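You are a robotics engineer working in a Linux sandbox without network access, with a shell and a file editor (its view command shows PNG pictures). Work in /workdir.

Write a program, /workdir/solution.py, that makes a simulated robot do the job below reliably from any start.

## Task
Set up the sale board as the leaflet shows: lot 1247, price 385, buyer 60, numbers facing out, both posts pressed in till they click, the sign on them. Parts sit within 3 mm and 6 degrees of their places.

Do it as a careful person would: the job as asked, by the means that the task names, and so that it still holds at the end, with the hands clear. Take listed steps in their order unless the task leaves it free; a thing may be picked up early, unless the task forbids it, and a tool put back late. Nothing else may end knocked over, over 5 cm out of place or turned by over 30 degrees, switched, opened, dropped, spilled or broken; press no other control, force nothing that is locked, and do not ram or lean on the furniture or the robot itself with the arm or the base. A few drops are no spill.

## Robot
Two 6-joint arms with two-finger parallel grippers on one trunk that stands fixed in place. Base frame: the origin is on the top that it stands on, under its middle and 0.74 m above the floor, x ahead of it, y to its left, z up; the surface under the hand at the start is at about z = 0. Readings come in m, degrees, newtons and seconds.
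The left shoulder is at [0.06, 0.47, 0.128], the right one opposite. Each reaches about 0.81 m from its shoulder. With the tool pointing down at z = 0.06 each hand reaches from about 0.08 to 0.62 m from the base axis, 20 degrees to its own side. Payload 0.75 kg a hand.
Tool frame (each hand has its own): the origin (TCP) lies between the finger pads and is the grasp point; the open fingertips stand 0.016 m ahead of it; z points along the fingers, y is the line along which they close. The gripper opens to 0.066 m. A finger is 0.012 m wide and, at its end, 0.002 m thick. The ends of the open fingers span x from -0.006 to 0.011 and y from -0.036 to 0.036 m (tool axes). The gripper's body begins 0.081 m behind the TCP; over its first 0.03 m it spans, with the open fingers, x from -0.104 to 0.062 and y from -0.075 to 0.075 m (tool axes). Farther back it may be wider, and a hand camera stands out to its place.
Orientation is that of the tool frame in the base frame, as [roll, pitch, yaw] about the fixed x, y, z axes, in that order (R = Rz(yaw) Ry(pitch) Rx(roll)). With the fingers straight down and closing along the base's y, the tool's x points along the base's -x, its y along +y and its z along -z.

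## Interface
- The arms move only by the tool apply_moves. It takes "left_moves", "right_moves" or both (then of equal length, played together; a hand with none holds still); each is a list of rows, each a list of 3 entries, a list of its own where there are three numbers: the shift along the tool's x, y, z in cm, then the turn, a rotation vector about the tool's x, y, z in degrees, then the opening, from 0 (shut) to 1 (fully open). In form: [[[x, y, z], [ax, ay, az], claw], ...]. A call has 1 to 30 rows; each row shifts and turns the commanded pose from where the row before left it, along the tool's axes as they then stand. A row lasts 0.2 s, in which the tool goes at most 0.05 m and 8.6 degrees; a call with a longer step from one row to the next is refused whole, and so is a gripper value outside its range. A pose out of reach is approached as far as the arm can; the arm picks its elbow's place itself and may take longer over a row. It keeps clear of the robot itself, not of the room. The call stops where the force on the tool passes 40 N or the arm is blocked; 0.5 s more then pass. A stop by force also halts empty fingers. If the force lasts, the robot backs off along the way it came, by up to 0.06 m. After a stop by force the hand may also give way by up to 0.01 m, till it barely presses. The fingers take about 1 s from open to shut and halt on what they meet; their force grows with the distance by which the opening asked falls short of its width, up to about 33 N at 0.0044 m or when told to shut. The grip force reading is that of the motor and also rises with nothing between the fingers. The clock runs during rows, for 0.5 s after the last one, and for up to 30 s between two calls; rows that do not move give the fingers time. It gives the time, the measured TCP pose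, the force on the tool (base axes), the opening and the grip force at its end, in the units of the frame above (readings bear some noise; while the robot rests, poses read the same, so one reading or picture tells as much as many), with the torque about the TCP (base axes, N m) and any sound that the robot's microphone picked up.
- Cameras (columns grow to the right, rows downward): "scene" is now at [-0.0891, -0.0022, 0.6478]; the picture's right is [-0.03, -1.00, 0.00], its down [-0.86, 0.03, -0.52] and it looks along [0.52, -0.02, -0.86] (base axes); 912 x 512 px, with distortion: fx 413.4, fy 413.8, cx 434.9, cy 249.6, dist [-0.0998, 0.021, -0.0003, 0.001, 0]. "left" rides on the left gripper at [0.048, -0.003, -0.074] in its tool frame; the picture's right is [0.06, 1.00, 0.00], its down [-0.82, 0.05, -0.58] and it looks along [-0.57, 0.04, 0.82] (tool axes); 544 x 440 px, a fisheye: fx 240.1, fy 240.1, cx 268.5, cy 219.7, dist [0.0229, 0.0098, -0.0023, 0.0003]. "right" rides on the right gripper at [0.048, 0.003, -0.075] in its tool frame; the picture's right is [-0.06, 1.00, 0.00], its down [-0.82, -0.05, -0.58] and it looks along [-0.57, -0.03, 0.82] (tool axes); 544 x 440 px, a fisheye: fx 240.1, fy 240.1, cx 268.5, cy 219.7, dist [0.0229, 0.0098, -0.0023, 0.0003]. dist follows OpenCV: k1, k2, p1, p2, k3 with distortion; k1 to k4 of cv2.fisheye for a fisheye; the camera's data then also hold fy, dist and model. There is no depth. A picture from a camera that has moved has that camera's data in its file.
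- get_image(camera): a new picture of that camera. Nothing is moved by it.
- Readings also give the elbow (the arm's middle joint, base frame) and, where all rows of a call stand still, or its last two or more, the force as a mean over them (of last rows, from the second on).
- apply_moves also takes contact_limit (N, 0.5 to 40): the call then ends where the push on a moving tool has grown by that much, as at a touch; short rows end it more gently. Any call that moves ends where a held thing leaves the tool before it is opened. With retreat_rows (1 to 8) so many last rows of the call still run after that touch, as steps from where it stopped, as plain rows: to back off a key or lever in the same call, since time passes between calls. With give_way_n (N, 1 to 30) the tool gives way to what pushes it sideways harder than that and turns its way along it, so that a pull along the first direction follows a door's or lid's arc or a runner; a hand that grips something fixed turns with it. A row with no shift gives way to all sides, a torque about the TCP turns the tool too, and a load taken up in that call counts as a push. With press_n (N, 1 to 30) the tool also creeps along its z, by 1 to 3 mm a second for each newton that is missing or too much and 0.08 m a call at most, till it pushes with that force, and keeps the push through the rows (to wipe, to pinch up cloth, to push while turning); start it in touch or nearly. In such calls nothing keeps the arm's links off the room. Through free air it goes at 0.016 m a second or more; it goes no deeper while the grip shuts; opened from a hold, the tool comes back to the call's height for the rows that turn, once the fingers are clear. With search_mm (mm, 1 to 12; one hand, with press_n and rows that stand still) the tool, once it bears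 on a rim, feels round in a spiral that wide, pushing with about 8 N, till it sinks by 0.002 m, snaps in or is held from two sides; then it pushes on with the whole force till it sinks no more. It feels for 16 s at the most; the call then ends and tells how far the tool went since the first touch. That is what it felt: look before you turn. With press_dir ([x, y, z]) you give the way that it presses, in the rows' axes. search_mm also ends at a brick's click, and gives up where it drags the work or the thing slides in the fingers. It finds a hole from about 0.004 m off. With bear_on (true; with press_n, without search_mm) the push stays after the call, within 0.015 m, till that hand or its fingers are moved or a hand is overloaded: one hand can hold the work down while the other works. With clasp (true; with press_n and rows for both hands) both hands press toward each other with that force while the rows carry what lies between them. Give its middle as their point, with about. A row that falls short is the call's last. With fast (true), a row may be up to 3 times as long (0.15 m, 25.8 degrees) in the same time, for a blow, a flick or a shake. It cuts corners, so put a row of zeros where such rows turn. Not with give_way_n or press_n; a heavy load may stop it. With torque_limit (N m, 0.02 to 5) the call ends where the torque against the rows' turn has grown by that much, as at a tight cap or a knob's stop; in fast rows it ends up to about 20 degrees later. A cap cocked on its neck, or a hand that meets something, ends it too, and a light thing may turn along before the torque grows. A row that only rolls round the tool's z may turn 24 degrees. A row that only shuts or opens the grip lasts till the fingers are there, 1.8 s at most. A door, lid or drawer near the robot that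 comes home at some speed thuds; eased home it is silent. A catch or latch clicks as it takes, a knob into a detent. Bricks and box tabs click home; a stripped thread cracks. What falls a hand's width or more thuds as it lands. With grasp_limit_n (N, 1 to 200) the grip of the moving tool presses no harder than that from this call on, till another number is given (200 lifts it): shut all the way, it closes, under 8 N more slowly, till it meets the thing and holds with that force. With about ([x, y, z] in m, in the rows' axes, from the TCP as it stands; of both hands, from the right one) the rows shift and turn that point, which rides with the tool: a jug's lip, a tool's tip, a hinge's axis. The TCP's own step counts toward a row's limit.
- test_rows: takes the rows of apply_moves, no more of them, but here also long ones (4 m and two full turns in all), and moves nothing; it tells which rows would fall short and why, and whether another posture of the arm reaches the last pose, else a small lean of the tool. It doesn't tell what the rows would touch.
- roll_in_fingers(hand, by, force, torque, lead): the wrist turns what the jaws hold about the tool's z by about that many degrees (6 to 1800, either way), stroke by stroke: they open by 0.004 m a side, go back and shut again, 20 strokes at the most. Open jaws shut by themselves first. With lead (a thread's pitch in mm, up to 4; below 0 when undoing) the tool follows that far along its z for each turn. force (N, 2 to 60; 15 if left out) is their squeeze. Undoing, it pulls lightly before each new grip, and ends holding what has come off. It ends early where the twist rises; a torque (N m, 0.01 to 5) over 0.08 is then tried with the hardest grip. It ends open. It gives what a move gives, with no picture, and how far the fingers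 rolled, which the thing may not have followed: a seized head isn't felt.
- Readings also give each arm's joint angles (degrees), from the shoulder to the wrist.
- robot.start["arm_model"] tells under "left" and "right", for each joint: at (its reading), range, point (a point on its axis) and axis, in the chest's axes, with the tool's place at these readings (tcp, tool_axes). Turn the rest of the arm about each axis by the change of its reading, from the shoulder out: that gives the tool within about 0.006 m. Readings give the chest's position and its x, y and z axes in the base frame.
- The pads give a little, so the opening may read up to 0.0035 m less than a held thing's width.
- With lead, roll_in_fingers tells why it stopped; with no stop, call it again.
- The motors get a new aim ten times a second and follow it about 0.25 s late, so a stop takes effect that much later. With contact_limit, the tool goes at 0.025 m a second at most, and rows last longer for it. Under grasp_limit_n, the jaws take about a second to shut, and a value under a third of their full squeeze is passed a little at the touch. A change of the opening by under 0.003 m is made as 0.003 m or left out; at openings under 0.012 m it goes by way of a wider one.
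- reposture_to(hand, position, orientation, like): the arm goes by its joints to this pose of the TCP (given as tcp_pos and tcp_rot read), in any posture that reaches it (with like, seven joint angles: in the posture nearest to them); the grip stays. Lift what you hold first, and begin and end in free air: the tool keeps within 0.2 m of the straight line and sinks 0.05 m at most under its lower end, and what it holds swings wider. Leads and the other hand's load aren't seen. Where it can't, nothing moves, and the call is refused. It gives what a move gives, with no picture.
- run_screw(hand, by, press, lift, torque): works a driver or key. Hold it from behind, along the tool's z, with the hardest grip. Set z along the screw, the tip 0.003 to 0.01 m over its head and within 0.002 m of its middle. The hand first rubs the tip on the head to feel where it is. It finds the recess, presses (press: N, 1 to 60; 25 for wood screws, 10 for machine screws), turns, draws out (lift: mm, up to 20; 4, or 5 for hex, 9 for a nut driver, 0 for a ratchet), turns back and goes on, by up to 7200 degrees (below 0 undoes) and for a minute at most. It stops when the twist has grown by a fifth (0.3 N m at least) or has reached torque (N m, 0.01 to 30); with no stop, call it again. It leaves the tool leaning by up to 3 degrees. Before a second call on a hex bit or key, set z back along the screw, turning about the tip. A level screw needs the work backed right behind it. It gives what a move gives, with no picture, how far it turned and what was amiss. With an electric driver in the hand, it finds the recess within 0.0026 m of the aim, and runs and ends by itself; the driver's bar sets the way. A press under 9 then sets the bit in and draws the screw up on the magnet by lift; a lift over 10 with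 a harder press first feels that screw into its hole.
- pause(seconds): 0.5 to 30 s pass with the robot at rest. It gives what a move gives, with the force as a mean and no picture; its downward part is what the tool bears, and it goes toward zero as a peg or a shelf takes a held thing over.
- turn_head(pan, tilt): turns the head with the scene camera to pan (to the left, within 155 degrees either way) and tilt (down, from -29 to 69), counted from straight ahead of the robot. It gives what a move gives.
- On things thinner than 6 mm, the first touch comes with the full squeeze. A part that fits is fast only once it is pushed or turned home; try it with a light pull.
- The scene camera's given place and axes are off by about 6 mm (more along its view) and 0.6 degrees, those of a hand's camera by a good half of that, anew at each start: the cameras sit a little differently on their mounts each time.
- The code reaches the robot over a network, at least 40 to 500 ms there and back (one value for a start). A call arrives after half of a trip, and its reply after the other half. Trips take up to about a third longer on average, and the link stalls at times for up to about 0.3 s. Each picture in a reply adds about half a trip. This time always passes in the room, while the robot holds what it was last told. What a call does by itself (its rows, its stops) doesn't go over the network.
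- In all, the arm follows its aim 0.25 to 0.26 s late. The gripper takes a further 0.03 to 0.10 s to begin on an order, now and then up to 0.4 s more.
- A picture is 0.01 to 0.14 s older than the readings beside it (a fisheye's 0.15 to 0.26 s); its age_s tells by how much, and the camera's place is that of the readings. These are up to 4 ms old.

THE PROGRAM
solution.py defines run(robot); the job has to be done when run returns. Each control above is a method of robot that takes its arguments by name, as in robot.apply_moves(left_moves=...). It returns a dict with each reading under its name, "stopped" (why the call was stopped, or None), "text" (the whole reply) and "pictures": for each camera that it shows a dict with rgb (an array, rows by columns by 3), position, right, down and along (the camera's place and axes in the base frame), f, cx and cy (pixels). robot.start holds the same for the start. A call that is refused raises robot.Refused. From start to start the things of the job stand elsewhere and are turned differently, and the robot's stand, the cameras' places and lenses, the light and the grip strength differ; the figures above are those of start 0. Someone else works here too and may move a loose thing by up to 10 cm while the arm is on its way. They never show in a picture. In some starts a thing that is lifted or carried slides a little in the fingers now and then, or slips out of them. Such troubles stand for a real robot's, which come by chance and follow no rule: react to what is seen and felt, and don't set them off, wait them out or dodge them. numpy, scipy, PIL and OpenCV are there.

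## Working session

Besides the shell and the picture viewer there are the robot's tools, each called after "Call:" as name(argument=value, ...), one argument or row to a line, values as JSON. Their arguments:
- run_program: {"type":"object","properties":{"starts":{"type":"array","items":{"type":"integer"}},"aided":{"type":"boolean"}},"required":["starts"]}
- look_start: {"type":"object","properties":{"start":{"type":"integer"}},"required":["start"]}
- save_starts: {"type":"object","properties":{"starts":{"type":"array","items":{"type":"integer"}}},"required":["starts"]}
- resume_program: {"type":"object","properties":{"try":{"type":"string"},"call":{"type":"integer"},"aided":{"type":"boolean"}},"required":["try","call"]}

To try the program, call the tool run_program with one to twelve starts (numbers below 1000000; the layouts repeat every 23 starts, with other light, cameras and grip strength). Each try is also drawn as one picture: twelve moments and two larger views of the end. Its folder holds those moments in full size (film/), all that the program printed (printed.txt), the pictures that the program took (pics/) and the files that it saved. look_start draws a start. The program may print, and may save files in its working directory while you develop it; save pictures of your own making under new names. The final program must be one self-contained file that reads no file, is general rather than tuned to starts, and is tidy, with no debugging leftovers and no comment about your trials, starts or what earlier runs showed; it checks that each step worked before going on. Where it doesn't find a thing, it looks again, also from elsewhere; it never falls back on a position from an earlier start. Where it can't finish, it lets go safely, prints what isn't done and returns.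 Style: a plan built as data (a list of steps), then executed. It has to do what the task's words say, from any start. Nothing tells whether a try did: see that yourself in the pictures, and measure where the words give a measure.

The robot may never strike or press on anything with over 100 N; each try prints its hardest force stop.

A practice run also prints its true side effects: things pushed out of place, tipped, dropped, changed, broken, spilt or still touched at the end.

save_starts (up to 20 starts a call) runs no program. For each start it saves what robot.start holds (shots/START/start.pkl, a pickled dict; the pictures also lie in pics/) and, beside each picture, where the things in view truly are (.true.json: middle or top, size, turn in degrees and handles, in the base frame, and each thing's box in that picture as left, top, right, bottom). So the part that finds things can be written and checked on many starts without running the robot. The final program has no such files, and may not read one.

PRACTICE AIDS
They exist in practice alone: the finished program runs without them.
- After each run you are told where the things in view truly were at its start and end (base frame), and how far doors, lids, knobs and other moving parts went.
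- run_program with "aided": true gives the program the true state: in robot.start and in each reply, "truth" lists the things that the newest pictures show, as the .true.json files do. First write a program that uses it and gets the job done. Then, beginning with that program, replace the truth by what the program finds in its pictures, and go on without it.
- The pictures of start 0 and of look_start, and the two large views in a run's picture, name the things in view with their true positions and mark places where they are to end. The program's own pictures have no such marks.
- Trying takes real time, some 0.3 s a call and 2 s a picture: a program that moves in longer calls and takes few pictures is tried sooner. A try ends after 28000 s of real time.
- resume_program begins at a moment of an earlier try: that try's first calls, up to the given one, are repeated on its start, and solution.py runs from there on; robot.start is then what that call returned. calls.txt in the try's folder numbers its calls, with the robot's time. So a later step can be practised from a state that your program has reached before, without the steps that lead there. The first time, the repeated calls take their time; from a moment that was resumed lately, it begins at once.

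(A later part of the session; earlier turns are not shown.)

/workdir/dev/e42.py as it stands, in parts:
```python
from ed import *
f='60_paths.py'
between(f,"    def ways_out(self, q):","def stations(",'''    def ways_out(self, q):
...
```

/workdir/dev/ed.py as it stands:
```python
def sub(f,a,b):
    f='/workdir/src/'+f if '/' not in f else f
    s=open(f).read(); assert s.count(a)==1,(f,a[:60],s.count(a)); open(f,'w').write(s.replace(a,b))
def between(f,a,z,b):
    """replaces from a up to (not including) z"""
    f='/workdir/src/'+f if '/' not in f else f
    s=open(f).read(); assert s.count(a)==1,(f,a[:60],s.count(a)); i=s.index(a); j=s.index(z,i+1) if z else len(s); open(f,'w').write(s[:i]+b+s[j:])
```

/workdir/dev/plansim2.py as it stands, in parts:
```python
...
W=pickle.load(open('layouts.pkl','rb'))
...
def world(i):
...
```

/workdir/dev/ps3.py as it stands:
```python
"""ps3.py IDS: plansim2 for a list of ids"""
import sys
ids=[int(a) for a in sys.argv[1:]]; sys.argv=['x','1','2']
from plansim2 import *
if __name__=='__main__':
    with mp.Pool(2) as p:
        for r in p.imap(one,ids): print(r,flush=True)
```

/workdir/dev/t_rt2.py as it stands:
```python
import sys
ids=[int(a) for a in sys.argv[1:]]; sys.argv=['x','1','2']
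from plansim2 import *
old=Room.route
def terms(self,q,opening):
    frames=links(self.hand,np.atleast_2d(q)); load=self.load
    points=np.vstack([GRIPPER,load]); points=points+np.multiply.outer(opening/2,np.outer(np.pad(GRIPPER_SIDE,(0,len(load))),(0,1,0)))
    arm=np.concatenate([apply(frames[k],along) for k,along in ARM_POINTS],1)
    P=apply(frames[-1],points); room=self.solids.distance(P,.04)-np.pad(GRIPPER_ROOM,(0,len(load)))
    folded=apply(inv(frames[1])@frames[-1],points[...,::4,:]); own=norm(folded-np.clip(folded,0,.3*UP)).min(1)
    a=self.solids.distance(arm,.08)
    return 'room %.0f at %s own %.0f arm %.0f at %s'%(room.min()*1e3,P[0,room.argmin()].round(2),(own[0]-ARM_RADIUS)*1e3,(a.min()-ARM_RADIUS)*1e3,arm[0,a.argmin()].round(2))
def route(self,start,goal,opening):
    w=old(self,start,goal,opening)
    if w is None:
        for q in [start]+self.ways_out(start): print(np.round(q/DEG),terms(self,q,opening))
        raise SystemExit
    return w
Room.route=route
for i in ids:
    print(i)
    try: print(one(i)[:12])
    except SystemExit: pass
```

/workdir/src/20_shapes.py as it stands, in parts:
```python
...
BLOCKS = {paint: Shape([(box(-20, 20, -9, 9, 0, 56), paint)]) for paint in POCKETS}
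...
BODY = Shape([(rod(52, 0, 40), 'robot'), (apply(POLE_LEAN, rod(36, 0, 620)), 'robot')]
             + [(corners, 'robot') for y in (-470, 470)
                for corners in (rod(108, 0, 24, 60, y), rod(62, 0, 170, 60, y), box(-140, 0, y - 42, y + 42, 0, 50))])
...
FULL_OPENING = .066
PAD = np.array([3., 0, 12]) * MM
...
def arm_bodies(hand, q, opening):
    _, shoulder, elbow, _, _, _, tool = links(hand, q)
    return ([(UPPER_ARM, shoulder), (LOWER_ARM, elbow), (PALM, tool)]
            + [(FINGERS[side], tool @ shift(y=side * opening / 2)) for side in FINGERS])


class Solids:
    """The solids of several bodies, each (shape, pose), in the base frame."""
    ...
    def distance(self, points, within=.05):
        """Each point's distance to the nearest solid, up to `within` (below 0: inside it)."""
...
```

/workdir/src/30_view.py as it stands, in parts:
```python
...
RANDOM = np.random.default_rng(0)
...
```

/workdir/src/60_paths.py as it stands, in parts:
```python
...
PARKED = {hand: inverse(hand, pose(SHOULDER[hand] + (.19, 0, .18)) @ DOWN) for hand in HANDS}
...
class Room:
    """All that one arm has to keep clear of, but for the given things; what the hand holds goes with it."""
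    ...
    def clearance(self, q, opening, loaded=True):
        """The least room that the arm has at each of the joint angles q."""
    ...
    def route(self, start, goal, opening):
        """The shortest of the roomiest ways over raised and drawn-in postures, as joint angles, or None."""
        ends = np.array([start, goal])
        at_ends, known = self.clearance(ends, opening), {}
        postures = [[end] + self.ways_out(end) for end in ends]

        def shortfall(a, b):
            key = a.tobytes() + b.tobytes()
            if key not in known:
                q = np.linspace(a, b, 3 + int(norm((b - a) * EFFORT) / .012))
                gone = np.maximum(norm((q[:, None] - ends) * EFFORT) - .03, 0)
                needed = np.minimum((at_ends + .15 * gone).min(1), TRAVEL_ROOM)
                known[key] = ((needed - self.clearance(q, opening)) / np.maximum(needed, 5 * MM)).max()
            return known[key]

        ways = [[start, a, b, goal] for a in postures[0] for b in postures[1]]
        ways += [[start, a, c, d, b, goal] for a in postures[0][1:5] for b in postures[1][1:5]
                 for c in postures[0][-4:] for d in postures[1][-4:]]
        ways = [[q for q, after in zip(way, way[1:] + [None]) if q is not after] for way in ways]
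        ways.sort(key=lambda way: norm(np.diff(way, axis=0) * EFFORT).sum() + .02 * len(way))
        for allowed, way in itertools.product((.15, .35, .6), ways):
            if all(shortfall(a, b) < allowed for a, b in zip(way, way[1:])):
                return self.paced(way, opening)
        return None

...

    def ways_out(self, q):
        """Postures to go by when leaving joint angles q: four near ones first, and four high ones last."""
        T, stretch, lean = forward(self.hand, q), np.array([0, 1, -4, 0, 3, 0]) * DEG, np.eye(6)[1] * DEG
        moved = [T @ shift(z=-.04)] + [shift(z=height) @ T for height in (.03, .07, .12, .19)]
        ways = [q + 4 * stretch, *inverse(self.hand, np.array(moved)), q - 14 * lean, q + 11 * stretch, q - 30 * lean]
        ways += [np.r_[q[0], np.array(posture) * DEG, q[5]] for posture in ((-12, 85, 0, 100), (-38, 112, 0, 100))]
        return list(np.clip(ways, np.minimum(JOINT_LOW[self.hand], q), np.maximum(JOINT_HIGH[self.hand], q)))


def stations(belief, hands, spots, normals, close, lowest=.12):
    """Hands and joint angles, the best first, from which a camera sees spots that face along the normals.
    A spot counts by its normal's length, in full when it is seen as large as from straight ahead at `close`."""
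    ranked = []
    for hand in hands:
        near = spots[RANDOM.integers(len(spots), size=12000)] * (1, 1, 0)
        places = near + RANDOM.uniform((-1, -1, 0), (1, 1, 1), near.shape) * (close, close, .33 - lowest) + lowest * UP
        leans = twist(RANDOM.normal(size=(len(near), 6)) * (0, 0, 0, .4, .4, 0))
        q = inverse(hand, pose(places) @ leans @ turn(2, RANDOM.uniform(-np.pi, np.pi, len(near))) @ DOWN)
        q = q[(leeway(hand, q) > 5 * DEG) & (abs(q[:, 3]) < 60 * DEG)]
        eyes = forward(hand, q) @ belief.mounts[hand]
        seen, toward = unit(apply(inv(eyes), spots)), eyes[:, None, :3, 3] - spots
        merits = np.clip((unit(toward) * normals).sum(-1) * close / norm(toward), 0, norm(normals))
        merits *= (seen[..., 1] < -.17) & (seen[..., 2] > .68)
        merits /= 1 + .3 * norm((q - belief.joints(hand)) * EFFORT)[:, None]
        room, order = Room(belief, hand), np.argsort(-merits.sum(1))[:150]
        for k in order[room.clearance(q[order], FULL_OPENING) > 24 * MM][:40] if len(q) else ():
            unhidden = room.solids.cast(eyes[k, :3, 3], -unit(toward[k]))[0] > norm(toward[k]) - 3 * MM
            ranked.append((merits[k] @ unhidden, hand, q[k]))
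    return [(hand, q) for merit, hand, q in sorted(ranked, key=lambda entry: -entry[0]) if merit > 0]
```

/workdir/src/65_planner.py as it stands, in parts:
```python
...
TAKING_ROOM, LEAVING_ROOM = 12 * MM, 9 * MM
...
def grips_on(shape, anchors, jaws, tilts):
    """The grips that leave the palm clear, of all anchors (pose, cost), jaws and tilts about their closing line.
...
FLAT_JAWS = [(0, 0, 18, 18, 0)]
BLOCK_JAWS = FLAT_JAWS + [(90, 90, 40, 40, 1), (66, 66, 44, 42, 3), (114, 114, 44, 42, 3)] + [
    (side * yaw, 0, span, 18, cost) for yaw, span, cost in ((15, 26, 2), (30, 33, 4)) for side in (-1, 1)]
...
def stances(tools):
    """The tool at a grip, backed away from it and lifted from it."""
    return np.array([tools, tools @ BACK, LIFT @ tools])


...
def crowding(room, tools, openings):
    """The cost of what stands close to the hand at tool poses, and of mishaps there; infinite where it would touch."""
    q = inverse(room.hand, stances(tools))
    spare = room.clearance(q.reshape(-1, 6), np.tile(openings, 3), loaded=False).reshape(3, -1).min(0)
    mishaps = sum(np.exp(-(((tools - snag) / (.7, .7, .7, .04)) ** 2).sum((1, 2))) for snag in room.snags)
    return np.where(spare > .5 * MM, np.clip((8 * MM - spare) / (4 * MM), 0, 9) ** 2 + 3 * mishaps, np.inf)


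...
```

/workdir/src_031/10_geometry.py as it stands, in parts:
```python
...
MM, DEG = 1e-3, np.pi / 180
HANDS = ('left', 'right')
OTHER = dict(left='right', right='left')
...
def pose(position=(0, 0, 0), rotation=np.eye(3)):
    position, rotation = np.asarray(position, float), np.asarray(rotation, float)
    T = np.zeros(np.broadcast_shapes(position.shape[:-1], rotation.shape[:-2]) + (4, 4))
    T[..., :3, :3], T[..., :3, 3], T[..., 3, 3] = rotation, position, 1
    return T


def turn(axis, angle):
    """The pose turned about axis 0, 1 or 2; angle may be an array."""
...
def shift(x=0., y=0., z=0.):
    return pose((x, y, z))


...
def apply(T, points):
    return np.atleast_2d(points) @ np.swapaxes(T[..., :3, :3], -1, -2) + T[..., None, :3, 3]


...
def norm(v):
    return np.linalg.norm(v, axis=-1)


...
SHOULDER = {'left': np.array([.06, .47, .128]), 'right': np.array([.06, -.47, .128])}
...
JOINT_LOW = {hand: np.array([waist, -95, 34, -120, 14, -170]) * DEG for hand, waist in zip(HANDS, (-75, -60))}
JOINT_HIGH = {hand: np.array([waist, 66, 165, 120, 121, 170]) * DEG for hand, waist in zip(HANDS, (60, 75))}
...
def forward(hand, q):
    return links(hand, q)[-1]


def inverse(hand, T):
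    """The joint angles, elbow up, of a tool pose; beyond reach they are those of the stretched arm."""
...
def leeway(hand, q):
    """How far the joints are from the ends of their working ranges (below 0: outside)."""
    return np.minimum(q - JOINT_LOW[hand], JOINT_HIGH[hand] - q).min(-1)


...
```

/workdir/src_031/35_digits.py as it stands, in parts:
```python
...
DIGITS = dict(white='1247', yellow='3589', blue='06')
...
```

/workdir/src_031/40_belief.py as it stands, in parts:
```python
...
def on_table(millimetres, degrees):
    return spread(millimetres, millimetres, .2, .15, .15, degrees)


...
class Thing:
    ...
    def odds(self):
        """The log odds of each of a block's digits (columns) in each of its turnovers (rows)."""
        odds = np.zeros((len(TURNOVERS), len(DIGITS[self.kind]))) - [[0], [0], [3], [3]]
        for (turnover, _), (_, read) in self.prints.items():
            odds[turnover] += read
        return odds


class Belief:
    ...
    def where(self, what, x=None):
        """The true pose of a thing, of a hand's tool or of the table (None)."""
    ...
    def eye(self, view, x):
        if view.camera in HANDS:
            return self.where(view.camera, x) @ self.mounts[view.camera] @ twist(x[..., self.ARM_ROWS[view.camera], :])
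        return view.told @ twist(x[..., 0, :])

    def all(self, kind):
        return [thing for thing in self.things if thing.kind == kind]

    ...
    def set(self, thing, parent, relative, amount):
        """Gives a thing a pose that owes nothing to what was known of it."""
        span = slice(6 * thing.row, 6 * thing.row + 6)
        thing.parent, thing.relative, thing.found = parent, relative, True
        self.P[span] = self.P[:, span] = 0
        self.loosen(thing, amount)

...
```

```bash
cd /workdir/dev && export OMP_NUM_THREADS=1 && python - <<'EOF'
from ed import *
f='60_paths.py'
between(f,"    def ways_out(self, q):","def stations(",'''    def ways_out(self, q, opening):
        """Postures to go by when leaving joint angles q: four near ones first, and four high ones last."""
        T, stretch, lean = forward(self.hand, q), np.array([0, 11, -44, 0, 33, 0]) * DEG, np.eye(6)[1] * DEG
        low, high = np.minimum(JOINT_LOW[self.hand], q), np.maximum(JOINT_HIGH[self.hand], q)
        near = np.clip(q + RANDOM.normal(0, (6, 5, 8, 0, 12, 0), (80, 6)) * DEG, low, high)
        merits = sum(self.clearance(q + share * (near - q), opening) for share in (.5, 1))
        moved = [T @ shift(z=-.04)] + [shift(z=height) @ T for height in (.03, .07, .12, .19)]
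        ways = [near[(merits + .05 * forward(self.hand, near)[:, 2, 3]).argmax()], *inverse(self.hand, np.array(moved)),
                q - 14 * lean, q - 30 * lean, q + stretch]
        ways += [np.r_[q[0], np.array(posture) * DEG, q[5]] for posture in ((-12, 85, 0, 100), (-38, 112, 0, 100))]
        return list(np.clip(ways, low, high))


''')
sub(f,"self.ways_out(end) for end","self.ways_out(end, opening) for end")
EOF
sed -i 's/self.ways_out(start)/self.ways_out(start,opening)/' t_rt2.py
timeout 540 python ps3.py 63 108 146 109 127 177 78 163 | cut -c1-260
```

```text
 63 ok    21s w13 l3 | r7,r0 | r9,r1 | l0 | l3 | r2 | l13,l1 | r5 | l10 | r0,P0 | r1,P0 | l1
108 ok    16s w12 l2 | r3 | r1 | l0 | l2 | r8,r3 | l3 | r12,l2 | l2 | r0,P0 | r3,P0 | l0
146 ok    24s w 9 l0 | r6,l1 | r7,l2 | l7,l1 | l6 | r9,r2 | l3 | r4 | l3 | r6,P0 | r2,P0 | l0
109 ok    27s w12 l6,r1 | r6 | r8,r0 | l10,r2 | l1 | r1 | l2 | r9,l1 | l6,l2 | r2,P1 | r0,P0 | l12,r5
127 ok    18s w 8 l5,l1 | r0 | r1 | l8,l0 | l1 | r2 | l8,l2 | r3 | l3 | r0,P0 | r1,P0 | l8,r1
177 ok    49s w15 l3 | r3 | r13,r0 | l5,r1 | l8,l3 | r8,r1 | l9,r4 | r10,r2 | l11,r3 | r1,P0 | r0,P0 | l15,r6
 78 ok    13s w 8 r0 | r2 | r5 | l0 | l2 | r2 | l3 | r1 | l8,l2 | r0,P0 | r1,P0 | l7
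163 ok    22s w13 l0 | r13,r0 | r5,r1 | l0 | l6 | r3 | l1 | r8,l2 | l1 | r0,P0 | r3,P0 | l1
```

```bash
cd /workdir/dev && export OMP_NUM_THREADS=1 && python - <<'EOF'
import sys; sys.argv=['x','1','2']
from plansim2 import *
r=[]
for i in range(23):
    for k,T in W[i].items():
        if k.isdigit() and k!='9':
            p=T[:3,3]; r.append((min(norm((p-SHOULDER[h])[:2]) for h in HANDS),norm(p[:2]),i,k,p[:2].round(3)))
print('base',[(round(a*1e3),i,k,tuple(map(float,p))) for a,b,i,k,p in sorted(r,key=lambda t:t[0])[:12]])
print('pole',[(round(b*1e3),i,k,tuple(map(float,p))) for a,b,i,k,p in sorted(r,key=lambda t:t[1])[:12]])
for i in (29,43,126,137,142,117):
    b=world(i)
    o=[]
    for t in b.things:
        if t.kind in DIGITS:
            p=b.where(t)[:3,3]; a=min(norm((p-SHOULDER[h])[:2]) for h in HANDS)
            if a<.2 or norm(p[:2])<.12: o.append((DIGITS[t.kind][t.odds()[0].argmax()],round(a*1e3),round(norm(p[:2])*1e3),tuple(p[:2].round(3).tolist())))
    print(i,o)
EOF
```

```text
base [(131, 20, '1', (0.118, 0.353)), (131, 21, '4', (0.077, -0.34)), (139, 19, '5', (0.148, 0.363)), (141, 14, '5', (0.144, 0.357)), (149, 6, '5', (0.16, 0.36)), (155, 11, '8', (0.205, -0.416)), (155, 5, '5', (0.194, 0.392)), (157, 12, '5', (0.13, 0.329)), (162, 0, '6', (0.222, -0.466)), (162, 22, '0', (0.028, 0.311)), (162, 13, '4', (0.167, -0.348)), (164, 22, '6', (0.19, -0.37))]
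pole [(89, 18, '3', (0.081, 0.037)), (89, 15, '6', (0.089, -0.006)), (100, 1, '7', (0.1, 0.001)), (100, 5, '3', (0.092, 0.04)), (102, 9, '2', (0.1, -0.018)), (103, 18, '8', (0.05, -0.09)), (108, 0, '1', (0.024, 0.105)), (113, 17, '3', (0.11, 0.025)), (114, 3, '4', (0.099, 0.057)), (123, 8, '3', (0.122, -0.017)), (132, 16, '0', (0.082, 0.104)), (135, 21, '8', (0.061, -0.12))]
29 [('2', 141, 334, (0.053, -0.33))]
43 [('4', 419, 79, (0.06, -0.051)), ('2', 137, 340, (0.067, -0.334)), ('3', 144, 360, (0.12, 0.34)), ('0', 184, 396, (0.195, 0.345))]
126 [('2', 396, 88, (0.047, -0.075)), ('5', 146, 414, (0.173, 0.377))]
137 [('1', 147, 331, (0.013, 0.331)), ('2', 198, 460, (0.242, -0.392)), ('0', 172, 376, (0.168, 0.336))]
142 [('7', 134, 340, (0.051, 0.336)), ('2', 445, 109, (0.105, 0.028)), ('8', 386, 89, (0.026, -0.086))]
117 [('4', 162, 364, (0.147, -0.334)), ('5', 150, 432, (0.187, 0.389)), ('0', 193, 574, (0.247, 0.518))]
```

```bash
cd /workdir/dev && export OMP_NUM_THREADS=1 && cat > t_nb.py <<'EOF'
"""how many lone blocks near the bases / pole can be gripped, by family of grips"""
import sys; sys.argv=['x','1','2']
from plansim2 import *
def fam(anchors,jaws,tilts=range(-70,71,10),rolls=(0,)):
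    out=[]
    for g in grips_on(BLOCKS['white'],[(a,0) for a in anchors],jaws,tilts):
        for r in rolls:
            out.append(g._replace(open=g.open@pose(PAD)@turn(0,r*DEG)@pose(-PAD),span=g.span+abs(r)*.35*MM))
    return out
Z=shift(z=.035); S=shift(z=.047)
F=dict(now=fam([Z],BLOCK_JAWS),shallow=fam([S],BLOCK_JAWS),
  off=fam([shift(x,0,.035) for x in(-.012,.012)],FLAT_JAWS),
  offsh=fam([shift(x,0,.047) for x in(-.012,.012)],FLAT_JAWS),
  roll10=fam([S],FLAT_JAWS,rolls=(-10,10)),roll20=fam([S],FLAT_JAWS,rolls=(-20,20)),roll30=fam([S],FLAT_JAWS,rolls=(-30,30)),
  rollskew=fam([S],BLOCK_JAWS[4:6],rolls=(-20,-10,10,20)),
  y45=fam([Z,S],[(s*45,0,41,18,5) for s in(-1,1)]))
b=world(13)
blk=b.all('white')[0]
for t in b.things:
    if t is not blk and t.kind!='leaflet': t.found=False
b.set(b.board,None,shift(.5,0,0),on_table(1,1))
R=np.random.default_rng(0)
rooms=[Room(b,h,[blk,o],arm_bodies(o,PARKED[o],FULL_OPENING)) for h,o in OTHER.items()]
def ok(T,gs):
    tools=T@np.array([g.open for g in gs]); sp=np.array([g.span for g in gs])+TAKING_ROOM
    for room in rooms:
        k=np.flatnonzero((leeway(room.hand,inverse(room.hand,stances(tools))).min(0)>0)&(tools[:,2,2]<-.05))
        if len(k) and np.isfinite(crowding(room,tools[k],sp[k])).any(): return True
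    return False
for name in('base','pole'):
    rows=[]
    while len(rows)<150:
        if name=='base':
            s=R.choice([-1,1]); a=R.uniform(0,110)*DEG; r=R.uniform(.131,.17); p=np.array([.06+r*np.cos(a),s*(.47-r*np.sin(a)),0])
        else:
            a=R.uniform(-80,80)*DEG; r=R.uniform(.085,.12); p=np.array([r*np.cos(a),r*np.sin(a),0])
        if p[0]<.02: continue
        T=pose(p)@turn(2,R.uniform(0,np.pi))
        if Solids([(BODY,np.eye(4))]).distance(apply(T,BLOCKS['white'].outline)).min()<.003: continue
        n=ok(T,F['now']); rows.append([n]+[n or ok(T,F[k]) for k in list(F)[1:]]+[a/DEG,r*1e3])
    rows=np.array(rows,float)
    print(name,dict(zip(F,rows[:,:-2].mean(0).round(2).tolist())),'any',rows[:,:-2].max(1).mean())
    print(' fails now',sorted((int(a),int(r)) for a,r in rows[rows[:,0]==0][:,-2:]))
    print(' fails all',sorted((int(a),int(r)) for a,r in rows[rows[:,:-2].max(1)==0][:,-2:]))
EOF
timeout 570 python t_nb.py
```

```text
base {'now': 0.93, 'shallow': 0.93, 'off': 0.93, 'offsh': 0.93, 'roll10': 0.93, 'roll20': 0.94, 'roll30': 0.95, 'rollskew': 0.95, 'y45': 0.94} any 0.9533333333333334
 fails now [(90, 137), (92, 134), (95, 133), (95, 143), (98, 132), (100, 133), (102, 133), (103, 134), (103, 141), (105, 136)]
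 fails all [(90, 137), (92, 134), (98, 132), (100, 133), (102, 133), (103, 134), (105, 136)]
pole {'now': 1.0, 'shallow': 1.0, 'off': 1.0, 'offsh': 1.0, 'roll10': 1.0, 'roll20': 1.0, 'roll30': 1.0, 'rollskew': 1.0, 'y45': 1.0} any 1.0
 fails now []
 fails all []
```

```bash
cd /workdir/dev && export OMP_NUM_THREADS=1 && timeout 570 python plansim2.py 0 23 | cut -c1-200
```

```text
  0 ok    19s w 9 l8 | r0 | r0 | l7,r1 | r3 | r1 | l9,r2 | r2 | l7,r3 | r1,P0 | r0,P0 | l6
  1 ok    14s w 7 r3 | r0 | r1 | r7 | l2 | r2 | l7,r2 | r2 | l3 | r5,P0 | r0,P0 | l2
  2 ok    45s w16 l8,l0 | r0 | r0 | l0 | l1 | r16,l1 | l9,l1 | r13,l5 | l3 | r1,P1 | r0,P0 | DRAG19,l0
  3 ok    17s w 8 l5 | r0 | l8,l0 | l0 | l7,l3 | r7,l2 | l2 | r7,l3 | l2 | r0,P0 | r1,P0 | l2
  4 ok    39s w 8 l4 | aside,l0,aside,l0,DRAG21,r5 | r7,l3 | l3 | DRAG5,l5 | r3 | DRAG17,l1 | r2 | l3 | r8,l1,P0 | r3,P0 | l0
  5 ok    22s w 9 r5 | r5,r1 | r0 | l5,r0 | l6 | l8,l1 | l2 | l1 | l1 | r8,P3 | r2,P0 | l9,r2
  6 ok    18s w10 l0 | r0 | r1 | l3 | l3 | r2 | l10,r6 | r1 | l9,r5 | r1,P0 | r3,P0 | l0
  7 ok    14s w 9 l1 | r0 | r3 | r1 | l3 | r2 | l9,r5 | r2 | l8,r4 | r2,P0 | r0,P0 | l3
  8 ok    28s w10 l1 | r0 | r0 | l1 | r7,r2 | r8,r2 | l7,l2 | r7 | l4 | r10,l0,P0 | r1,P0 | l0
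  9 ok    50s w14 l5,l0 | r9,l3 | aside,l1,aside,r0,aside,r0,aside,l0,DRAG18,r1 | l1 | l3 | r14,r2 | l13,r2 | r2 | l14,r10,r2 | r1,P0 | r4,P0 | l0
 10 ok    23s w13 l0 | r1 | r8,r1 | l0 | l3 | r2 | l8,r4 | r3 | l13,r3 | r1,P0 | r7,P0 | l0
 11 ok    17s w11 l5,l1 | r0 | r0 | r11,r1 | r2 | r8,r2 | l6 | r3 | l2 | r0,P0 | r1,P0 | l1
 12 ok    31s w14 l1 | r0 | r2 | l11,r4 | l9,r4 | r2 | l14,r9,r2 | r5 | l13,r6 | r0,P0 | r10,P0 | l0
 13 ok    17s w 9 l1 | r1 | r3 | l6,r1 | l3 | r2 | l8,r2 | r1 | l9,r3 | r1,P0 | r0,P0 | l3
 14 ok    20s w10 l6,r1 | r0 | r0 | l0 | l8,l2 | r6,l1 | l9,l2 | r7,l2 | l2 | r0,P0 | r1,P0 | l10,r3
 15 ok    20s w 7 l7,r0 | r0 | r0 | l5,r1 | l6,r2 | r1 | r7 | r5 | l5,r2 | r2,P0 | r0,P0 | l6
 16 ok    15s w13 l2 | r4 | r1 | r1 | l6,l2 | r2 | l1 | r2 | l13,l1 | r0,P0 | r2,P0 | l9,r1
 17 ok    26s w 9 l0 | r6,r0 | r0 | l4 | l7,l1 | r3 | l4 | r9,r2 | l3 | r6,P0 | r0,P0 | l1
 18 ok    17s w12 r2 | r0 | r0 | l5,r0 | l8,r1 | r12,r1 | l6,r2 | r2 | r8 | r3,P0 | r0,P0 | l6
 19 ok    18s w10 l4,r0 | r0 | r0 | l6,r2 | l8,l3 | r2 | l10,l3 | r8,r2 | l2 | r0,P0 | r0,P0 | l8,r0
 20 ok    19s w13 l5,l0 | r5,r0 | r0 | l3 | l10,r7 | r1 | l9,r5 | r1 | l13,r3 | r1,P0 | r1,P0 | l0
 21 ok    21s w10 l2 | r0 | r6 | r0 | l6,r1 | r8,r1 | l5,r2 | r1 | l6,r2 | r5,P0 | r0,P0 | l10,r2
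 22 ok    21s w17 l3 | r1 | r5,l0 | l0 | l2 | r6,l2 | l1 | r7,l2 | l17,l2 | r0,P0 | r2,P0 | l1
```

```bash
cd /workdir/dev && export OMP_NUM_THREADS=1 && ids=$(grep -E "DRAG|FAIL" /tmp/ps_a.txt | awk '{print $1}' | tr '\n' ' '); echo $ids; echo $ids > /tmp/dragids; nohup python ps3.py 2 4 9 10 $ids > /tmp/ps_b.txt 2>&1 &
sleep 5; cat /workdir/src/40_belief.py
```

```text
63 65 69 71 74 76 77 79 80 83 85 87 89 91 105 107 113 114 116 117 118 123 126 128 129 132 136 137 138 140 142 144 145 150 151 155 157 166 168 169 175 176 181
# ---------------------------------------------------------------- what is where

SHAPES = dict(board=BOARD, leaflet=LEAFLET, sign=SIGN, holder=HOLDER, post=POST, **BLOCKS)
STOCK = dict(board=1, leaflet=1, sign=1, holder=1, post=2, **{paint: len(DIGITS[paint]) for paint in DIGITS})
LIGHT = ('sign', 'post', *DIGITS)
# The seats that a thing offers to each kind of thing.
SEATS = dict(holder=dict(post=[shift(x * MM, 0, 4 * MM) for x in (-28, 28)]),
             board=dict(post=[shift(x * MM, y * MM, (z - POST_DEPTH) * MM) for x, y, z in HOLES],
                        sign=[shift(0, HOLES[0][1] * MM, (HOLES[0][2] - POST_DEPTH + POST_SHOULDER) * MM)],
                        **{paint: [shift(x * MM, y * MM, (z - POCKET_DEPTH) * MM) for x, y, z in row]
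                           for paint, row in POCKETS.items()}))


def spread(x, y, z, about_x, about_y, about_z):
    return np.array([x * MM, y * MM, z * MM, about_x * DEG, about_y * DEG, about_z * DEG])


def on_table(millimetres, degrees):
    return spread(millimetres, millimetres, .2, .15, .15, degrees)


def seated(shape):
    return spread(.5, .5, .5, 1.2, min(.018 / shape.high[0], 1.2), .03 / shape.high[0])


def cocked(shape):
    return spread(8, 1, 5, 2, min(.45 / shape.high[0], 20), 2)


SCENE_ERROR, MOUNT_ERROR = spread(5, 5, 9, .6, .6, .6), spread(2.5, 2.5, 5, .4, .4, .4)
JOINT_ERROR = np.array([.8, .8, .8, 2.5, 2.5, 2.5]) * DEG
SAG_ERROR = np.array([.01, .15, .2, 1.2, 1.2, .01]) * DEG
SLACK = np.array([.08, .08, .1, .22, .22, .22]) * DEG


def weight_moments(hand, q):
    """The moments (N m) of the arm's own weight about its joints."""
    _, shoulder, elbow, roll, pitch, _, _ = links(hand, q)
    masses = [(.8, shoulder @ pose(.7 * ELBOW)), (.8, elbow @ shift(z=.15)), (.9, pitch @ shift(z=.09))]
    moments = np.zeros(q.shape)
    for joint, frame, axis, first in ((1, shoulder, 1, 0), (2, elbow, 1, 1), (3, roll, 2, 2), (4, pitch, 1, 2)):
        lever = sum(mass * (at - frame)[..., :3, 3] for mass, at in masses[first:])
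        moments[..., joint] = (np.cross(lever, -9.8 * UP) * frame[..., :3, axis]).sum(-1)
    return moments


def tool_reading(reply, hand):
    return pose(reply[hand + '_tcp_pos'], Rotation.from_euler('xyz', reply[hand + '_tcp_rot'], True).as_matrix())


def convincing(kind, fit, more=0):
    """Whether a fit is good enough; very plain edges make up for an odd colour, unless more is asked."""
    if fit is None or fit.count < 10 + 80 * more:
        return False
    least_edges, least_fill = dict(leaflet=(.45, .5), post=(.5, .45), sign=(.55, .25)).get(kind, (.55, .5))
    painted = fit.fill > (least_fill / 3 if fit.edges > .8 and not more else least_fill)
    return painted and fit.edges > least_edges + more and fit.u @ fit.u < 40


def find_on_mat(view, kind, rests, known):
    """The best fit of a thing to pixels that no known body explains: its pose laid flat, and as fitted."""
    shape, solids, fits = SHAPES[kind], Solids(known), []
    size = norm(shape.high - shape.low)
    for rest in rests:
        for T in likely_poses(view, shape, rest, known):
            root = carry(inv(T) @ pose(apply(T, shape.middle)[0])) * spread(
                2 + 15 * size, 2 + 15 * size, 3, .7, .7, 2 + .5 / size)
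            fit = fit_shape(view, shape, T, known, root, tries=1)
            if convincing(kind, fit, .1) and solids.distance(apply(fit.pose, shape.centres)).min() > 3 * MM:
                fits.append((fit.edges + .3 * fit.fill, fit, rest))
    if not fits:
        return None
    _, fit, rest = max(fits, key=lambda entry: entry[0])
    flat = fit.pose @ inv(rest)
    return shift(*flat[:2, 3]) @ turn(2, np.arctan2(flat[1, 0], flat[0, 0])) @ rest, fit.pose


class Thing:
    """A thing, posed relative to its parent: the table (None), a hand or another thing.
    It is upset once it may lie anyhow, snug while it is sure to sit in a seat of its parent, and fast once it
    has clicked home there."""

    def __init__(self, kind, row):
        self.kind, self.shape, self.row = kind, SHAPES[kind], row
        self.name = kind + ' block' * (kind in DIGITS)
        self.parent, self.relative, self.prints, self.stops = None, np.eye(4), {}, []
        self.found = self.upset = self.snug = self.fast = False

    @property
    def known(self):
        return self.found and (not isinstance(self.parent, Thing) or self.parent.known)

    def odds(self):
        """The log odds of each of a block's digits (columns) in each of its turnovers (rows)."""
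        odds = np.zeros((len(TURNOVERS), len(DIGITS[self.kind]))) - [[0], [0], [3], [3]]
        for (turnover, _), (_, read) in self.prints.items():
            odds[turnover] += read
        return odds


class Belief:
    """A Kalman filter. Its state has rows of six: the scene camera's error; for each arm the errors of its
    camera's mount, of its joints' zeros, of their sag and of their slack; then each thing's error."""

    ARM_ROWS = dict(left=1, right=5)

    def __init__(self, start):
        kinds = [kind for kind, count in STOCK.items() for _ in range(count)]
        self.stock = [Thing(kind, 9 + n) for n, kind in enumerate(kinds)]
        self.board, self.leaflet, _, holder, *posts = self.stock[:6]
        self.balances, self.mat, self.looks = {}, None, dict.fromkeys(HANDS, 0)
        self.angles, self.openings, self.mounts, self.snags = {}, {}, {}, []
        errors = np.concatenate([SCENE_ERROR] + 2 * [MOUNT_ERROR, JOINT_ERROR, SAG_ERROR, SLACK])
        self.x, self.P = np.zeros((9 + len(kinds), 6)), np.diag(np.pad(errors, (0, 6 * len(kinds))) ** 2)
        self.read(start)
        for hand in HANDS:
            self.mounts[hand] = inv(tool_reading(start, hand)) @ View(hand, start['pictures'][hand], self.balances).told
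        for post, seat in zip(posts, SEATS['holder']['post']):
            self.set(post, holder, seat, spread(.7, .7, .5, 1, 1, .1))
            post.snug = True

    @property
    def things(self):
        return [thing for thing in self.stock if thing.known]

    @property
    def held(self):
        return next((thing for thing in self.things if thing.parent in HANDS), None)

    def read(self, reply):
        """Takes in the arms' readings; the slack of an arm that has moved is known less well."""
        for hand in HANDS:
            angles = inverse(hand, tool_reading(reply, hand))
            kept = np.exp(-norm(angles - self.angles.get(hand, angles)) / .6)
            row = self.ARM_ROWS[hand] + 3
            span = slice(6 * row, 6 * row + 6)
            self.x[row] *= kept
            self.P[span] *= kept
            self.P[:, span] *= kept
            self.P[span, span] += (1 - kept ** 2) * np.diag(SLACK ** 2)
            self.angles[hand], self.openings[hand] = angles, reply[hand + '_gripper_width']

    def joint_error(self, hand, q, x=None):
        x, row = self.x if x is None else x, self.ARM_ROWS[hand]
        return x[..., row + 1, :] + x[..., row + 2, :] * weight_moments(hand, q) + x[..., row + 3, :]

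    def joints(self, hand, x=None):
        return self.angles[hand] + self.joint_error(hand, self.angles[hand], x)

    def where(self, what, x=None):
        """The true pose of a thing, of a hand's tool or of the table (None)."""
        x = self.x if x is None else x
        if what is None:
            return np.eye(4)
        if what in HANDS:
            return forward(what, self.joints(what, x))
        return self.where(what.parent, x) @ what.relative @ twist(x[..., what.row, :])

    def eye(self, view, x):
        if view.camera in HANDS:
            return self.where(view.camera, x) @ self.mounts[view.camera] @ twist(x[..., self.ARM_ROWS[view.camera], :])
        return view.told @ twist(x[..., 0, :])

    def all(self, kind):
        return [thing for thing in self.things if thing.kind == kind]

    def bodies(self, without=()):
        """Every thing and the robot, without the given things and arms."""
        bodies = [(thing.shape, self.where(thing)) for thing in self.things if thing not in without]
        for hand in set(HANDS) - set(without):
            bodies += arm_bodies(hand, self.joints(hand), self.openings[hand])
        return bodies + [(BODY, np.eye(4))]

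    def linearise(self, function):
        """A pose that depends on the state, its derivative and a square root of its covariance."""
        T = function(self.x)
        H = untwist(inv(T) @ function(self.x + 1e-6 * np.eye(self.x.size).reshape(-1, *self.x.shape))).T / 1e-6
        return T, H, np.linalg.cholesky(H @ self.P @ H.T + np.diag(spread(.05, .05, .05, .02, .02, .02) ** 2))

    def absorb(self, H, root, u, information):
        gain = np.linalg.solve(root, H @ self.P).T
        self.x += (gain @ u).reshape(-1, 6)
        self.P -= gain @ (np.eye(6) - np.linalg.inv(np.eye(6) + information)) @ gain.T
        for thing in self.stock:
            thing.relative = thing.relative @ twist(self.x[thing.row])
        self.x[9:] = 0

    def loosen(self, thing, amount, frame=None):
        """Adds doubt to a thing's pose, along and about the axes of a frame. If none is given, it lies at the
        thing's middle and has the thing's own axes if that is in a seat, else the base's."""
        T, span = self.where(thing), slice(6 * thing.row, 6 * thing.row + 6)
        if frame is None:
            frame = pose(apply(T, thing.shape.middle)[0], T[:3, :3] if isinstance(thing.parent, Thing) else np.eye(3))
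        root = carry(inv(T) @ frame) * amount
        self.P[span, span] += root @ root.T

    def set(self, thing, parent, relative, amount):
        """Gives a thing a pose that owes nothing to what was known of it."""
        span = slice(6 * thing.row, 6 * thing.row + 6)
        thing.parent, thing.relative, thing.found = parent, relative, True
        self.P[span] = self.P[:, span] = 0
        self.loosen(thing, amount)

    def hand_over(self, thing, parent):
        """Gives a thing another parent and keeps what is known of its pose."""
        thing.relative, H, _ = self.linearise(lambda x: inv(self.where(parent, x)) @ self.where(thing, x))
        thing.parent, thing.snug, F = parent, False, np.eye(self.x.size)
        F[6 * thing.row:6 * thing.row + 6] = H
        self.P = F @ self.P @ F.T

    def insist(self, function, amount):
        """Takes in that a pose which depends on the state is the identity, within an amount."""
        T, H, root = self.linearise(function)
        A = root / amount[:, None]
        self.absorb(H, root, np.linalg.solve(np.eye(6) + A.T @ A, A.T @ (untwist(inv(T)) / amount)), A.T @ A)

    def fit(self, view, shape, where, others, guess=None):
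        """Fits a shape whose pose depends on the state; gives the fit and what it takes to absorb it."""
        view.eye = self.eye(view, self.x)
        T, H, root = self.linearise(lambda x: inv(self.eye(view, x)) @ where(x))
        return fit_shape(view, shape, view.eye @ T, others, root, guess), H, root

    def sight(self, view, thing, guess=None):
        """Like fit, for a thing. The fit is None if the thing is hidden, or a post seen end on, which mirrors."""
        fit, H, root = self.fit(view, thing.shape, lambda x: self.where(thing, x), self.bodies([thing]), guess)
        thing.fit = fit  #dev
        sight_line = unit(apply(inv(self.where(thing)), view.eye[:3, 3])[0] - thing.shape.middle)
        end_on = thing.kind == 'post' and abs(sight_line[2]) > np.cos(13 * DEG)
        return fit if fit and fit.count >= 14 and not end_on else None, H, root

    def track(self, view, thing, guess=None, more=0):
        """Whether a thing shows at its place; if so, the state is corrected by it."""
        fit, H, root = self.sight(view, thing, guess)
        if convincing(thing.kind, fit, more):
            self.absorb(H, root, fit.u, fit.information)
        return convincing(thing.kind, fit, more)

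    def upsets(self, thing):
        """The ever larger ways in which a thing may have left its pose, each as the arguments of loosen."""
        if thing.parent in HANDS:
            return [(spread(.7, .7, 8, .3, .3, .3),), (spread(6, .5, 9, 1, 15, 1), self.where(thing.parent) @ pose(PAD))]
        if thing.parent:
            return [(spread(2, 2, 4, 3, 3, 3),), (cocked(thing.shape),), (spread(4, 4, 8, 9, 9, 5),)]
        return [(spread(7, 7, 1.2, .15, .15, .6 / norm(thing.shape.high)),)]

    def follow(self, view, thing):
        """Like track, but the thing may have slid or been nudged. One that has plainly left its place is lost."""
        fit, H, root = self.sight(view, thing)
        if fit is None:
            return False
        usual = chosen = self.P
        held = thing.parent in HANDS
        for size, upset in enumerate(self.upsets(thing)):
            if thing.snug or convincing(thing.kind, fit) and (fit.edges > .8 or fit.count < 40):
                break
            self.P = usual.copy()
            self.loosen(thing, *upset)
            wider = self.sight(view, thing)
            note('miss', view.camera, thing.kind, thing.row, upset[0][4] / DEG, [f and (f.count, round(f.edges, 2), round(f.fill, 2), round(f.u @ f.u)) for f in (fit, wider[0])]) if not convincing(thing.kind, fit) or merit(wider[0]) > merit(fit) + .1 else 0  #dev
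            margin = .24 if held and chosen is usual else .1 * (size + convincing(thing.kind, fit))
            if convincing(thing.kind, wider[0], .1 * held) and merit(wider[0]) > merit(fit) + margin:
                (fit, H, root), chosen = wider, self.P
        self.P = chosen
        thing.fit = fit  #dev
        if convincing(thing.kind, fit):
            self.absorb(H, root, fit.u, fit.information)
            return True
        gone = fit.fill < .25 and fit.count > 20 or fit.count > 50 and thing.parent is None
        if gone and fit.edges < .45 and not (held or thing.fast or thing is self.leaflet):
            self.lose(thing)
        return held and fit.edges > (.4 if fit.fill > .9 else .7)

    def lose(self, thing):
        note('lost', thing.kind, thing.row)  #dev
        thing.parent, thing.prints, thing.stops, thing.upset = None, {}, [], thing.kind in LIGHT
        thing.found = thing.snug = False

    def discover(self, view, thing):
        """Seeks a missing thing on the mat; one that was upset also lying down, and in the vacant seats."""
        view.eye = self.eye(view, self.x)
        rests = resting_poses(thing.shape)[::2] if thing.upset else [np.eye(4)]
        if found := find_on_mat(view, thing.kind, rests, self.bodies()):
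            self.set(thing, None, found[0], on_table(25, 15))
            self.track(view, thing, found[1])
            note('found', view.camera, thing.kind, thing.row, found[0][:3, 3], found[0][2, :3], round(thing.fit.edges, 2), round(thing.fit.fill, 2)) if thing.fit else 0  #dev
            return True
        for parent in self.things if thing.upset else ():
            for seat in SEATS.get(parent.kind, {}).get(thing.kind, ()):
                if not any(other.parent is parent and norm((other.relative - seat)[:3, 3]) < .01 for other in self.things):
                    for amount in (spread(1.5, 1.5, 4, 3, 6, 2), cocked(thing.shape)):
                        self.set(thing, parent, seat, amount)
                        if self.track(view, thing, more=.3):
                            return True
                    thing.parent, thing.found = None, False
        return False

    def observe(self, view):
        """Follows the known things, seeks the missing ones and reads the blocks; gives the things seen."""
        if view.camera in HANDS:
            self.angles[view.camera] = inverse(view.camera, view.told @ inv(self.mounts[view.camera]))
            self.looks[view.camera] += 1
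            if self.looks[view.camera] <= 2:
                self.learn_fingers(view)
        followed = [thing for thing in self.stock if thing is not self.leaflet or view.camera == 'scene']
        seen, absent = [thing for thing in followed if thing.known and self.follow(view, thing)], set()
        for thing in self.stock:
            if thing.found or thing.kind in absent:
                continue
            if self.discover(view, thing):
                seen.append(thing)
            else:
                absent.add(thing.kind)
        for thing in seen:
            if thing.kind in DIGITS and not thing.snug:
                self.read_block(view, thing)
        return seen

    def read_block(self, view, block):
        """Reads a block's faces where this picture shows them more finely than those before."""
        view.eye, T, others = self.eye(view, self.x), self.where(block), Solids(self.bodies([block]))
        for key in np.ndindex(len(TURNOVERS), len(PRINTS)):
            detail, read = read_print(view, block.kind, T @ TURNOVERS[key[0]], *PRINTS[key[1]], others)
            if detail > .95 * block.prints.get(key, (0, 0))[0]:
                block.prints[key] = detail, read

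    def identify(self, paint, digit):
        """The block that bears a digit, its turnover, the log odds of this and the block next most likely."""
        blocks, column = self.all(paint), DIGITS[paint].index(digit)
        odds, cases = [block.odds() for block in blocks], {}
        for columns in itertools.permutations(range(len(DIGITS[paint])), len(blocks)):
            total = sum(table[:, k].max() for table, k in zip(odds, columns))
            found = {(None, 0): total}
            if column in columns:
                n = columns.index(column)
                found = {(blocks[n], k): total + v - odds[n][:, column].max() for k, v in enumerate(odds[n][:, column])}
            cases.update({case: max(value, cases.get(case, -np.inf)) for case, value in found.items()})
        ranked = sorted(cases, key=cases.get, reverse=True) + [(None, 0)]
        return *ranked[0], cases[ranked[0]] - cases[ranked[1]], ranked[1][0]

    def learn_fingers(self, view):
        """Corrects the camera's mount by the outlines of its hand's fingertips."""
        hand = view.camera
        for side in (-1, 1):
            slide = shift(y=side * self.openings[hand] / 2)
            rest = Shape([(corners, 'robot') for corners in FINGERS[side].corners[1:]])
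            others = self.bodies([hand]) + [(rest, self.where(hand) @ slide)]
            fit, H, root = self.fit(view, FINGERTIPS[side], lambda x: self.where(hand, x) @ slide, others)
            if fit and fit.edges > .6:
                self.absorb(H, root, fit.u, fit.information / 2)

    def learn_mat(self, view):
        """The mat's rectangle, from the green pixels that hang together with its middle."""
        green = cv2.morphologyEx(view.hues[MAT].astype(np.uint8), cv2.MORPH_OPEN, np.ones((5, 5), np.uint8))
        _, labels, stats, _ = cv2.connectedComponentsWithStats(green)
        large = stats[:, cv2.CC_STAT_AREA] > .1 * stats[1:, cv2.CC_STAT_AREA].max()
        spots = view.on_level(view.rays(np.argwhere(large[labels] & (labels > 0))[::5, ::-1]), 0)
        (x0, y0, _), (x1, y1, _) = np.percentile(spots, (.1, 99.9), 0) / MM
        self.mat = view.mat = box(x0, x1, y0, y1, 0, 0)[::2]
```

```bash
sleep 570; cut -c1-220 /tmp/ps_b.txt
```

```text
  2 ok    52s w11 l8,l0 | r0 | r0 | l0 | l1 | DRAG4,r8 | l9,l1 | r11,l5 | l3 | r1,P0 | r0,P0 | DRAG21,l0
  4 ok    42s w11 l4 | aside,l0,aside,l0,DRAG21,r5 | r11,l4 | l6,l3 | DRAG13,l3 | r7,l3 | aside,l0,DRAG17,l2 | r2 | l3 | r6,P0 | r3,P0 | l0
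  9 ok    37s w14 l5,l0 | r8,l2 | aside,l1,aside,l0,DRAG17,r5 | l0 | l1 | r14,r2 | l3 | r2 | l8,r1 | r2,P0 | r9,l1,P0 | l0
 10 ok    35s w14 l0 | r1 | r8,r1 | l0 | l3 | r2 | l14,r10,r3 | r3 | l11,r6 | r1,P0 | r7,P0 | l0
 63 ok    20s w13 l3 | r7,r0 | r9,r0 | l0 | l3 | r2 | l13,l1 | r5 | l10 | r0,P0 | r1,P0 | l1
 65 FAIL   9s w 7 l7 | r6,l2 | r5,l1 | l1 | aside,l2,T:out of reach,T:out of reach,T:out of reach,T:out of reach
 69 ok    25s w13 r0 | r0 | r0 | l1 | l5 | r2 | l6,l2 | r3 | l4 | r0,P0 | r0,P0 | aside,l0,DRAG12,l13,r2
 71 ok    38s w13 l8 | r13,r0 | r0 | l5 | l8,r3 | r8,r2 | l6,r2 | DRAG13,r9,r2 | l13,r7 | r2,P0 | r1,P0 | l5
 74 ok    27s w12 l12,l4 | l3 | r2 | l5,l1 | l8,l3 | r5,l1 | l10 | r5,l2 | l3 | DRAG25,r1,P1 | r0,P0 | l9,r1
 76 ok    28s w 9 l0 | r3 | r9,r3 | l4 | l7,l3 | r3 | DRAG12,l2 | r1 | l7,r1 | r2,P0 | r9,l1,P0 | l3
 77 ok    32s w13 DRAG6,l9,l0 | r6,r3 | l10 | l2 | l2 | r12,l3 | l3 | r9,l3 | l13,l1 | r0,P0 | r5,P0 | l0
 79 ok    32s w14 l1 | l4 | r9,l2 | l7 | l2 | r7,l3 | l3 | r14,r10 | DRAG17,l2 | r8,l0,P0 | r8,l0,P0 | l0
 80 ok    21s w14 l6,r0 | r0 | r0 | r3 | l3 | r2 | l14,r3 | r9,r3 | DRAG9,l3 | r1,P0 | r0,P0 | l8,r0
 83 ok    23s w 8 l8,l0 | r0 | r1 | DRAG16,l3 | l3 | l8,l1 | l2 | r8,l2 | l2 | r0,P0 | r0,P0 | l3
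 85 ok    21s w10 l2 | r0 | DRAG6,r5 | l1 | l2 | r10,l2 | l1 | r8,l2 | l1 | r0,P0 | r3,P0 | l0
 87 ok    41s w14 l7,r0 | l7,r1 | r0 | l7,r1 | l6,r2 | DRAG8,r10,r1 | l14,r10,r2 | r7,r2 | l13,r9 | r1,P0 | r4,P0 | l0
 89 ok    22s w10 l5,r0 | r1 | r1 | l2 | l2 | DRAG9,r10,l1 | l2 | r3 | l1 | r0,P0 | r2,P0 | l1
 91 ok    25s w12 l4,r0 | DRAG12,r12,r0 | r1 | l2 | l2 | r8,r1 | l10,r1 | r2 | l10,r1 | r2,P0 | r1,P0 | l0
105 ok    29s w16 DRAG6,l12,r1 | r3 | r0 | l0 | l2 | r1 | l2 | r3 | l1 | r0,P0 | r0,P0 | l16,r7
107 ok    22s w 6 l2 | r0 | r0 | l0 | l4 | r2 | l6,l2 | r3 | l2 | r1,P0 | r0,P0 | aside,l0,DRAG18,l1
113 ok    22s w16 l0 | r0 | r1 | l1 | l12,l3 | r2 | l16,r4 | r1 | l11,r6 | r1,P0 | r4,P0 | l0
114 ok    19s w 7 r0 | r4,r0 | r1 | r3 | l7,r2 | r3 | l2 | DRAG18,r2 | l2 | r1,P0 | r2,P0 | l1
116 ok    24s w 7 l6 | r5,l0 | r6,l1 | l6,l3 | l3 | DRAG20,r2 | r2 | r1 | l7,r1 | r6,P0 | r5,P0 | l0
117 FAIL  54s w 4 l4,r0 | r0 | aside,l0,DRAG11,DRAG2,aside,r0,T:out of reach,T:out of reach,T:out of reach,T:out of reach
118 ok    33s w17 l5,l1 | r0 | r4 | l1 | l1 | r8,r1 | l2 | r3 | DRAG6,l17,l1 | r1,P0 | r0,P0 | DRAG16,l13,r1
123 ok    24s w 9 l9,l0 | r1 | DRAG5,r3 | l0 | l2 | r6,l1 | l1 | r7,l2 | l1 | r1,P0 | r8,P0 | l1
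126 FAIL  26s w 5 l5,l1 | DRAG6,T:out of reach,T:out of reach,T:out of reach,T:out of reach
128 ok    26s w10 l5,r0 | aside,r0,DRAG10,r5 | r1 | l10,r0 | l5,r1 | r1 | l3 | r2 | l6,r1 | r0,P0 | r1,P0 | l8,r0
129 ok    38s w 8 DRAG12,l7,r0 | r1 | r0 | l7,r0 | l6,r1 | r2 | l5,r1 | r1 | l6,r2 | r0,P0 | r1,P0 | l8,r0
132 ok    34s w13 l0 | r4,l0 | r4,l0 | l1 | r2 | r6,l2 | r6,l3 | r2 | DRAG6,l13,r2 | r2,P0 | r10,l1,P0 | l0
136 ok    40s w17 l0 | r1 | r1 | l5,l0 | DRAG8,l17,l2 | r10,l1 | l2 | r14,r10,l1 | l7,l1 | r0,P0 | r1,P0 | DRAG12,l1
137 FAIL  30s w 0 DRAG5,T:out of reach,T:out of reach,T:out of reach,T:out of reach
138 ok    19s w12 l5,l0 | r1 | r2 | l0 | l1 | r3 | DRAG14,r12,r2 | r2 | l2 | r0,P0 | r1,P0 | l3
140 ok    34s w14 l1 | r4 | r1 | l8,r2 | l3 | r2 | DRAG12,l14,l2 | r2 | l6 | r8,P0 | r2,P0 | l1
142 FAIL  41s w13 l1 | DRAG7,l13,r0 | aside,r5,T:out of reach,T:out of reach,T:out of reach,T:out of reach
144 ok    23s w16 l8,l1 | DRAG5,r2 | r0 | l16,l0 | l1 | r3 | l1 | r3 | l2 | r0,P0 | r1,P0 | l2
145 ok    28s w15 l2 | DRAG5,l11,l1 | r0 | l10,l0 | l7,l2 | r1 | l5 | r3 | l2 | r0,P0 | r0,P0 | l15,r7
150 ok    25s w 9 l1 | r1 | r9,r3 | DRAG14,l5,r0 | l5,r2 | r2 | l9,r2 | r2 | l6,r2 | r1,P0 | r1,P0 | l1
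151 ok    18s w 8 l5,r1 | r3 | r1 | l6,r2 | l5 | r3 | DRAG11,l6 | r2 | l2 | r0,P0 | r0,P0 | l8,r0
```

```bash
cd /workdir/dev && sleep 100; tail -9 /tmp/ps_b.txt | cut -c1-220; python - <<'EOF'
import cv2,numpy as np
ims=[cv2.imread(f'/tmp/ps_{i}.png') for i in (65,126,137)]
cv2.imwrite('v.png',np.vstack([i[60:] for i in ims]))
EOF
```

```text
150 ok    25s w 9 l1 | r1 | r9,r3 | DRAG14,l5,r0 | l5,r2 | r2 | l9,r2 | r2 | l6,r2 | r1,P0 | r1,P0 | l1
151 ok    18s w 8 l5,r1 | r3 | r1 | l6,r2 | l5 | r3 | DRAG11,l6 | r2 | l2 | r0,P0 | r0,P0 | l8,r0
155 ok    27s w14 l1 | r0 | r8,r0 | l1 | l10,l1 | r2 | l9,l2 | r14,l1 | l1 | r1,P0 | r0,P0 | DRAG14,l0
157 ok    32s w 9 l5 | r0 | r0 | DRAG3,l7,l0 | l8,l3 | r5 | l5,l1 | r9,r1 | l1 | r0,P0 | r0,P0 | l2
166 ok    25s w 8 l5 | r5,l0 | r6,l1 | r6,l3 | l2 | r8,l3 | DRAG15,l3 | r8,r2 | l7,r1 | r3,P0 | r3,P0 | l0
168 ok    23s w13 l0 | r0 | r0 | l1 | l1 | r2 | DRAG7,r10,r2 | r9,l4 | l2 | r6,P0 | r0,P0 | l13,r1
169 ok    31s w11 l0 | DRAG6,r8 | r5,r2 | l2 | l2 | r10,l1 | l2 | r11,l1 | l2 | r0,P0 | r3,P0 | l0
175 ok    46s w14 l2 | r3 | r7,r3 | l0 | l3 | r3 | DRAG5,l11,l2 | r14,r10,l3 | aside,l0,DRAG13,l2 | r0,P0 | r8,l0,P0 | l0
176 ok    22s w10 l2 | r0 | r0 | l7,r3 | l2 | r3 | l10,r3 | r9,r3 | DRAG15,l3 | r0,P0 | r0,P0 | l8,r0
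```

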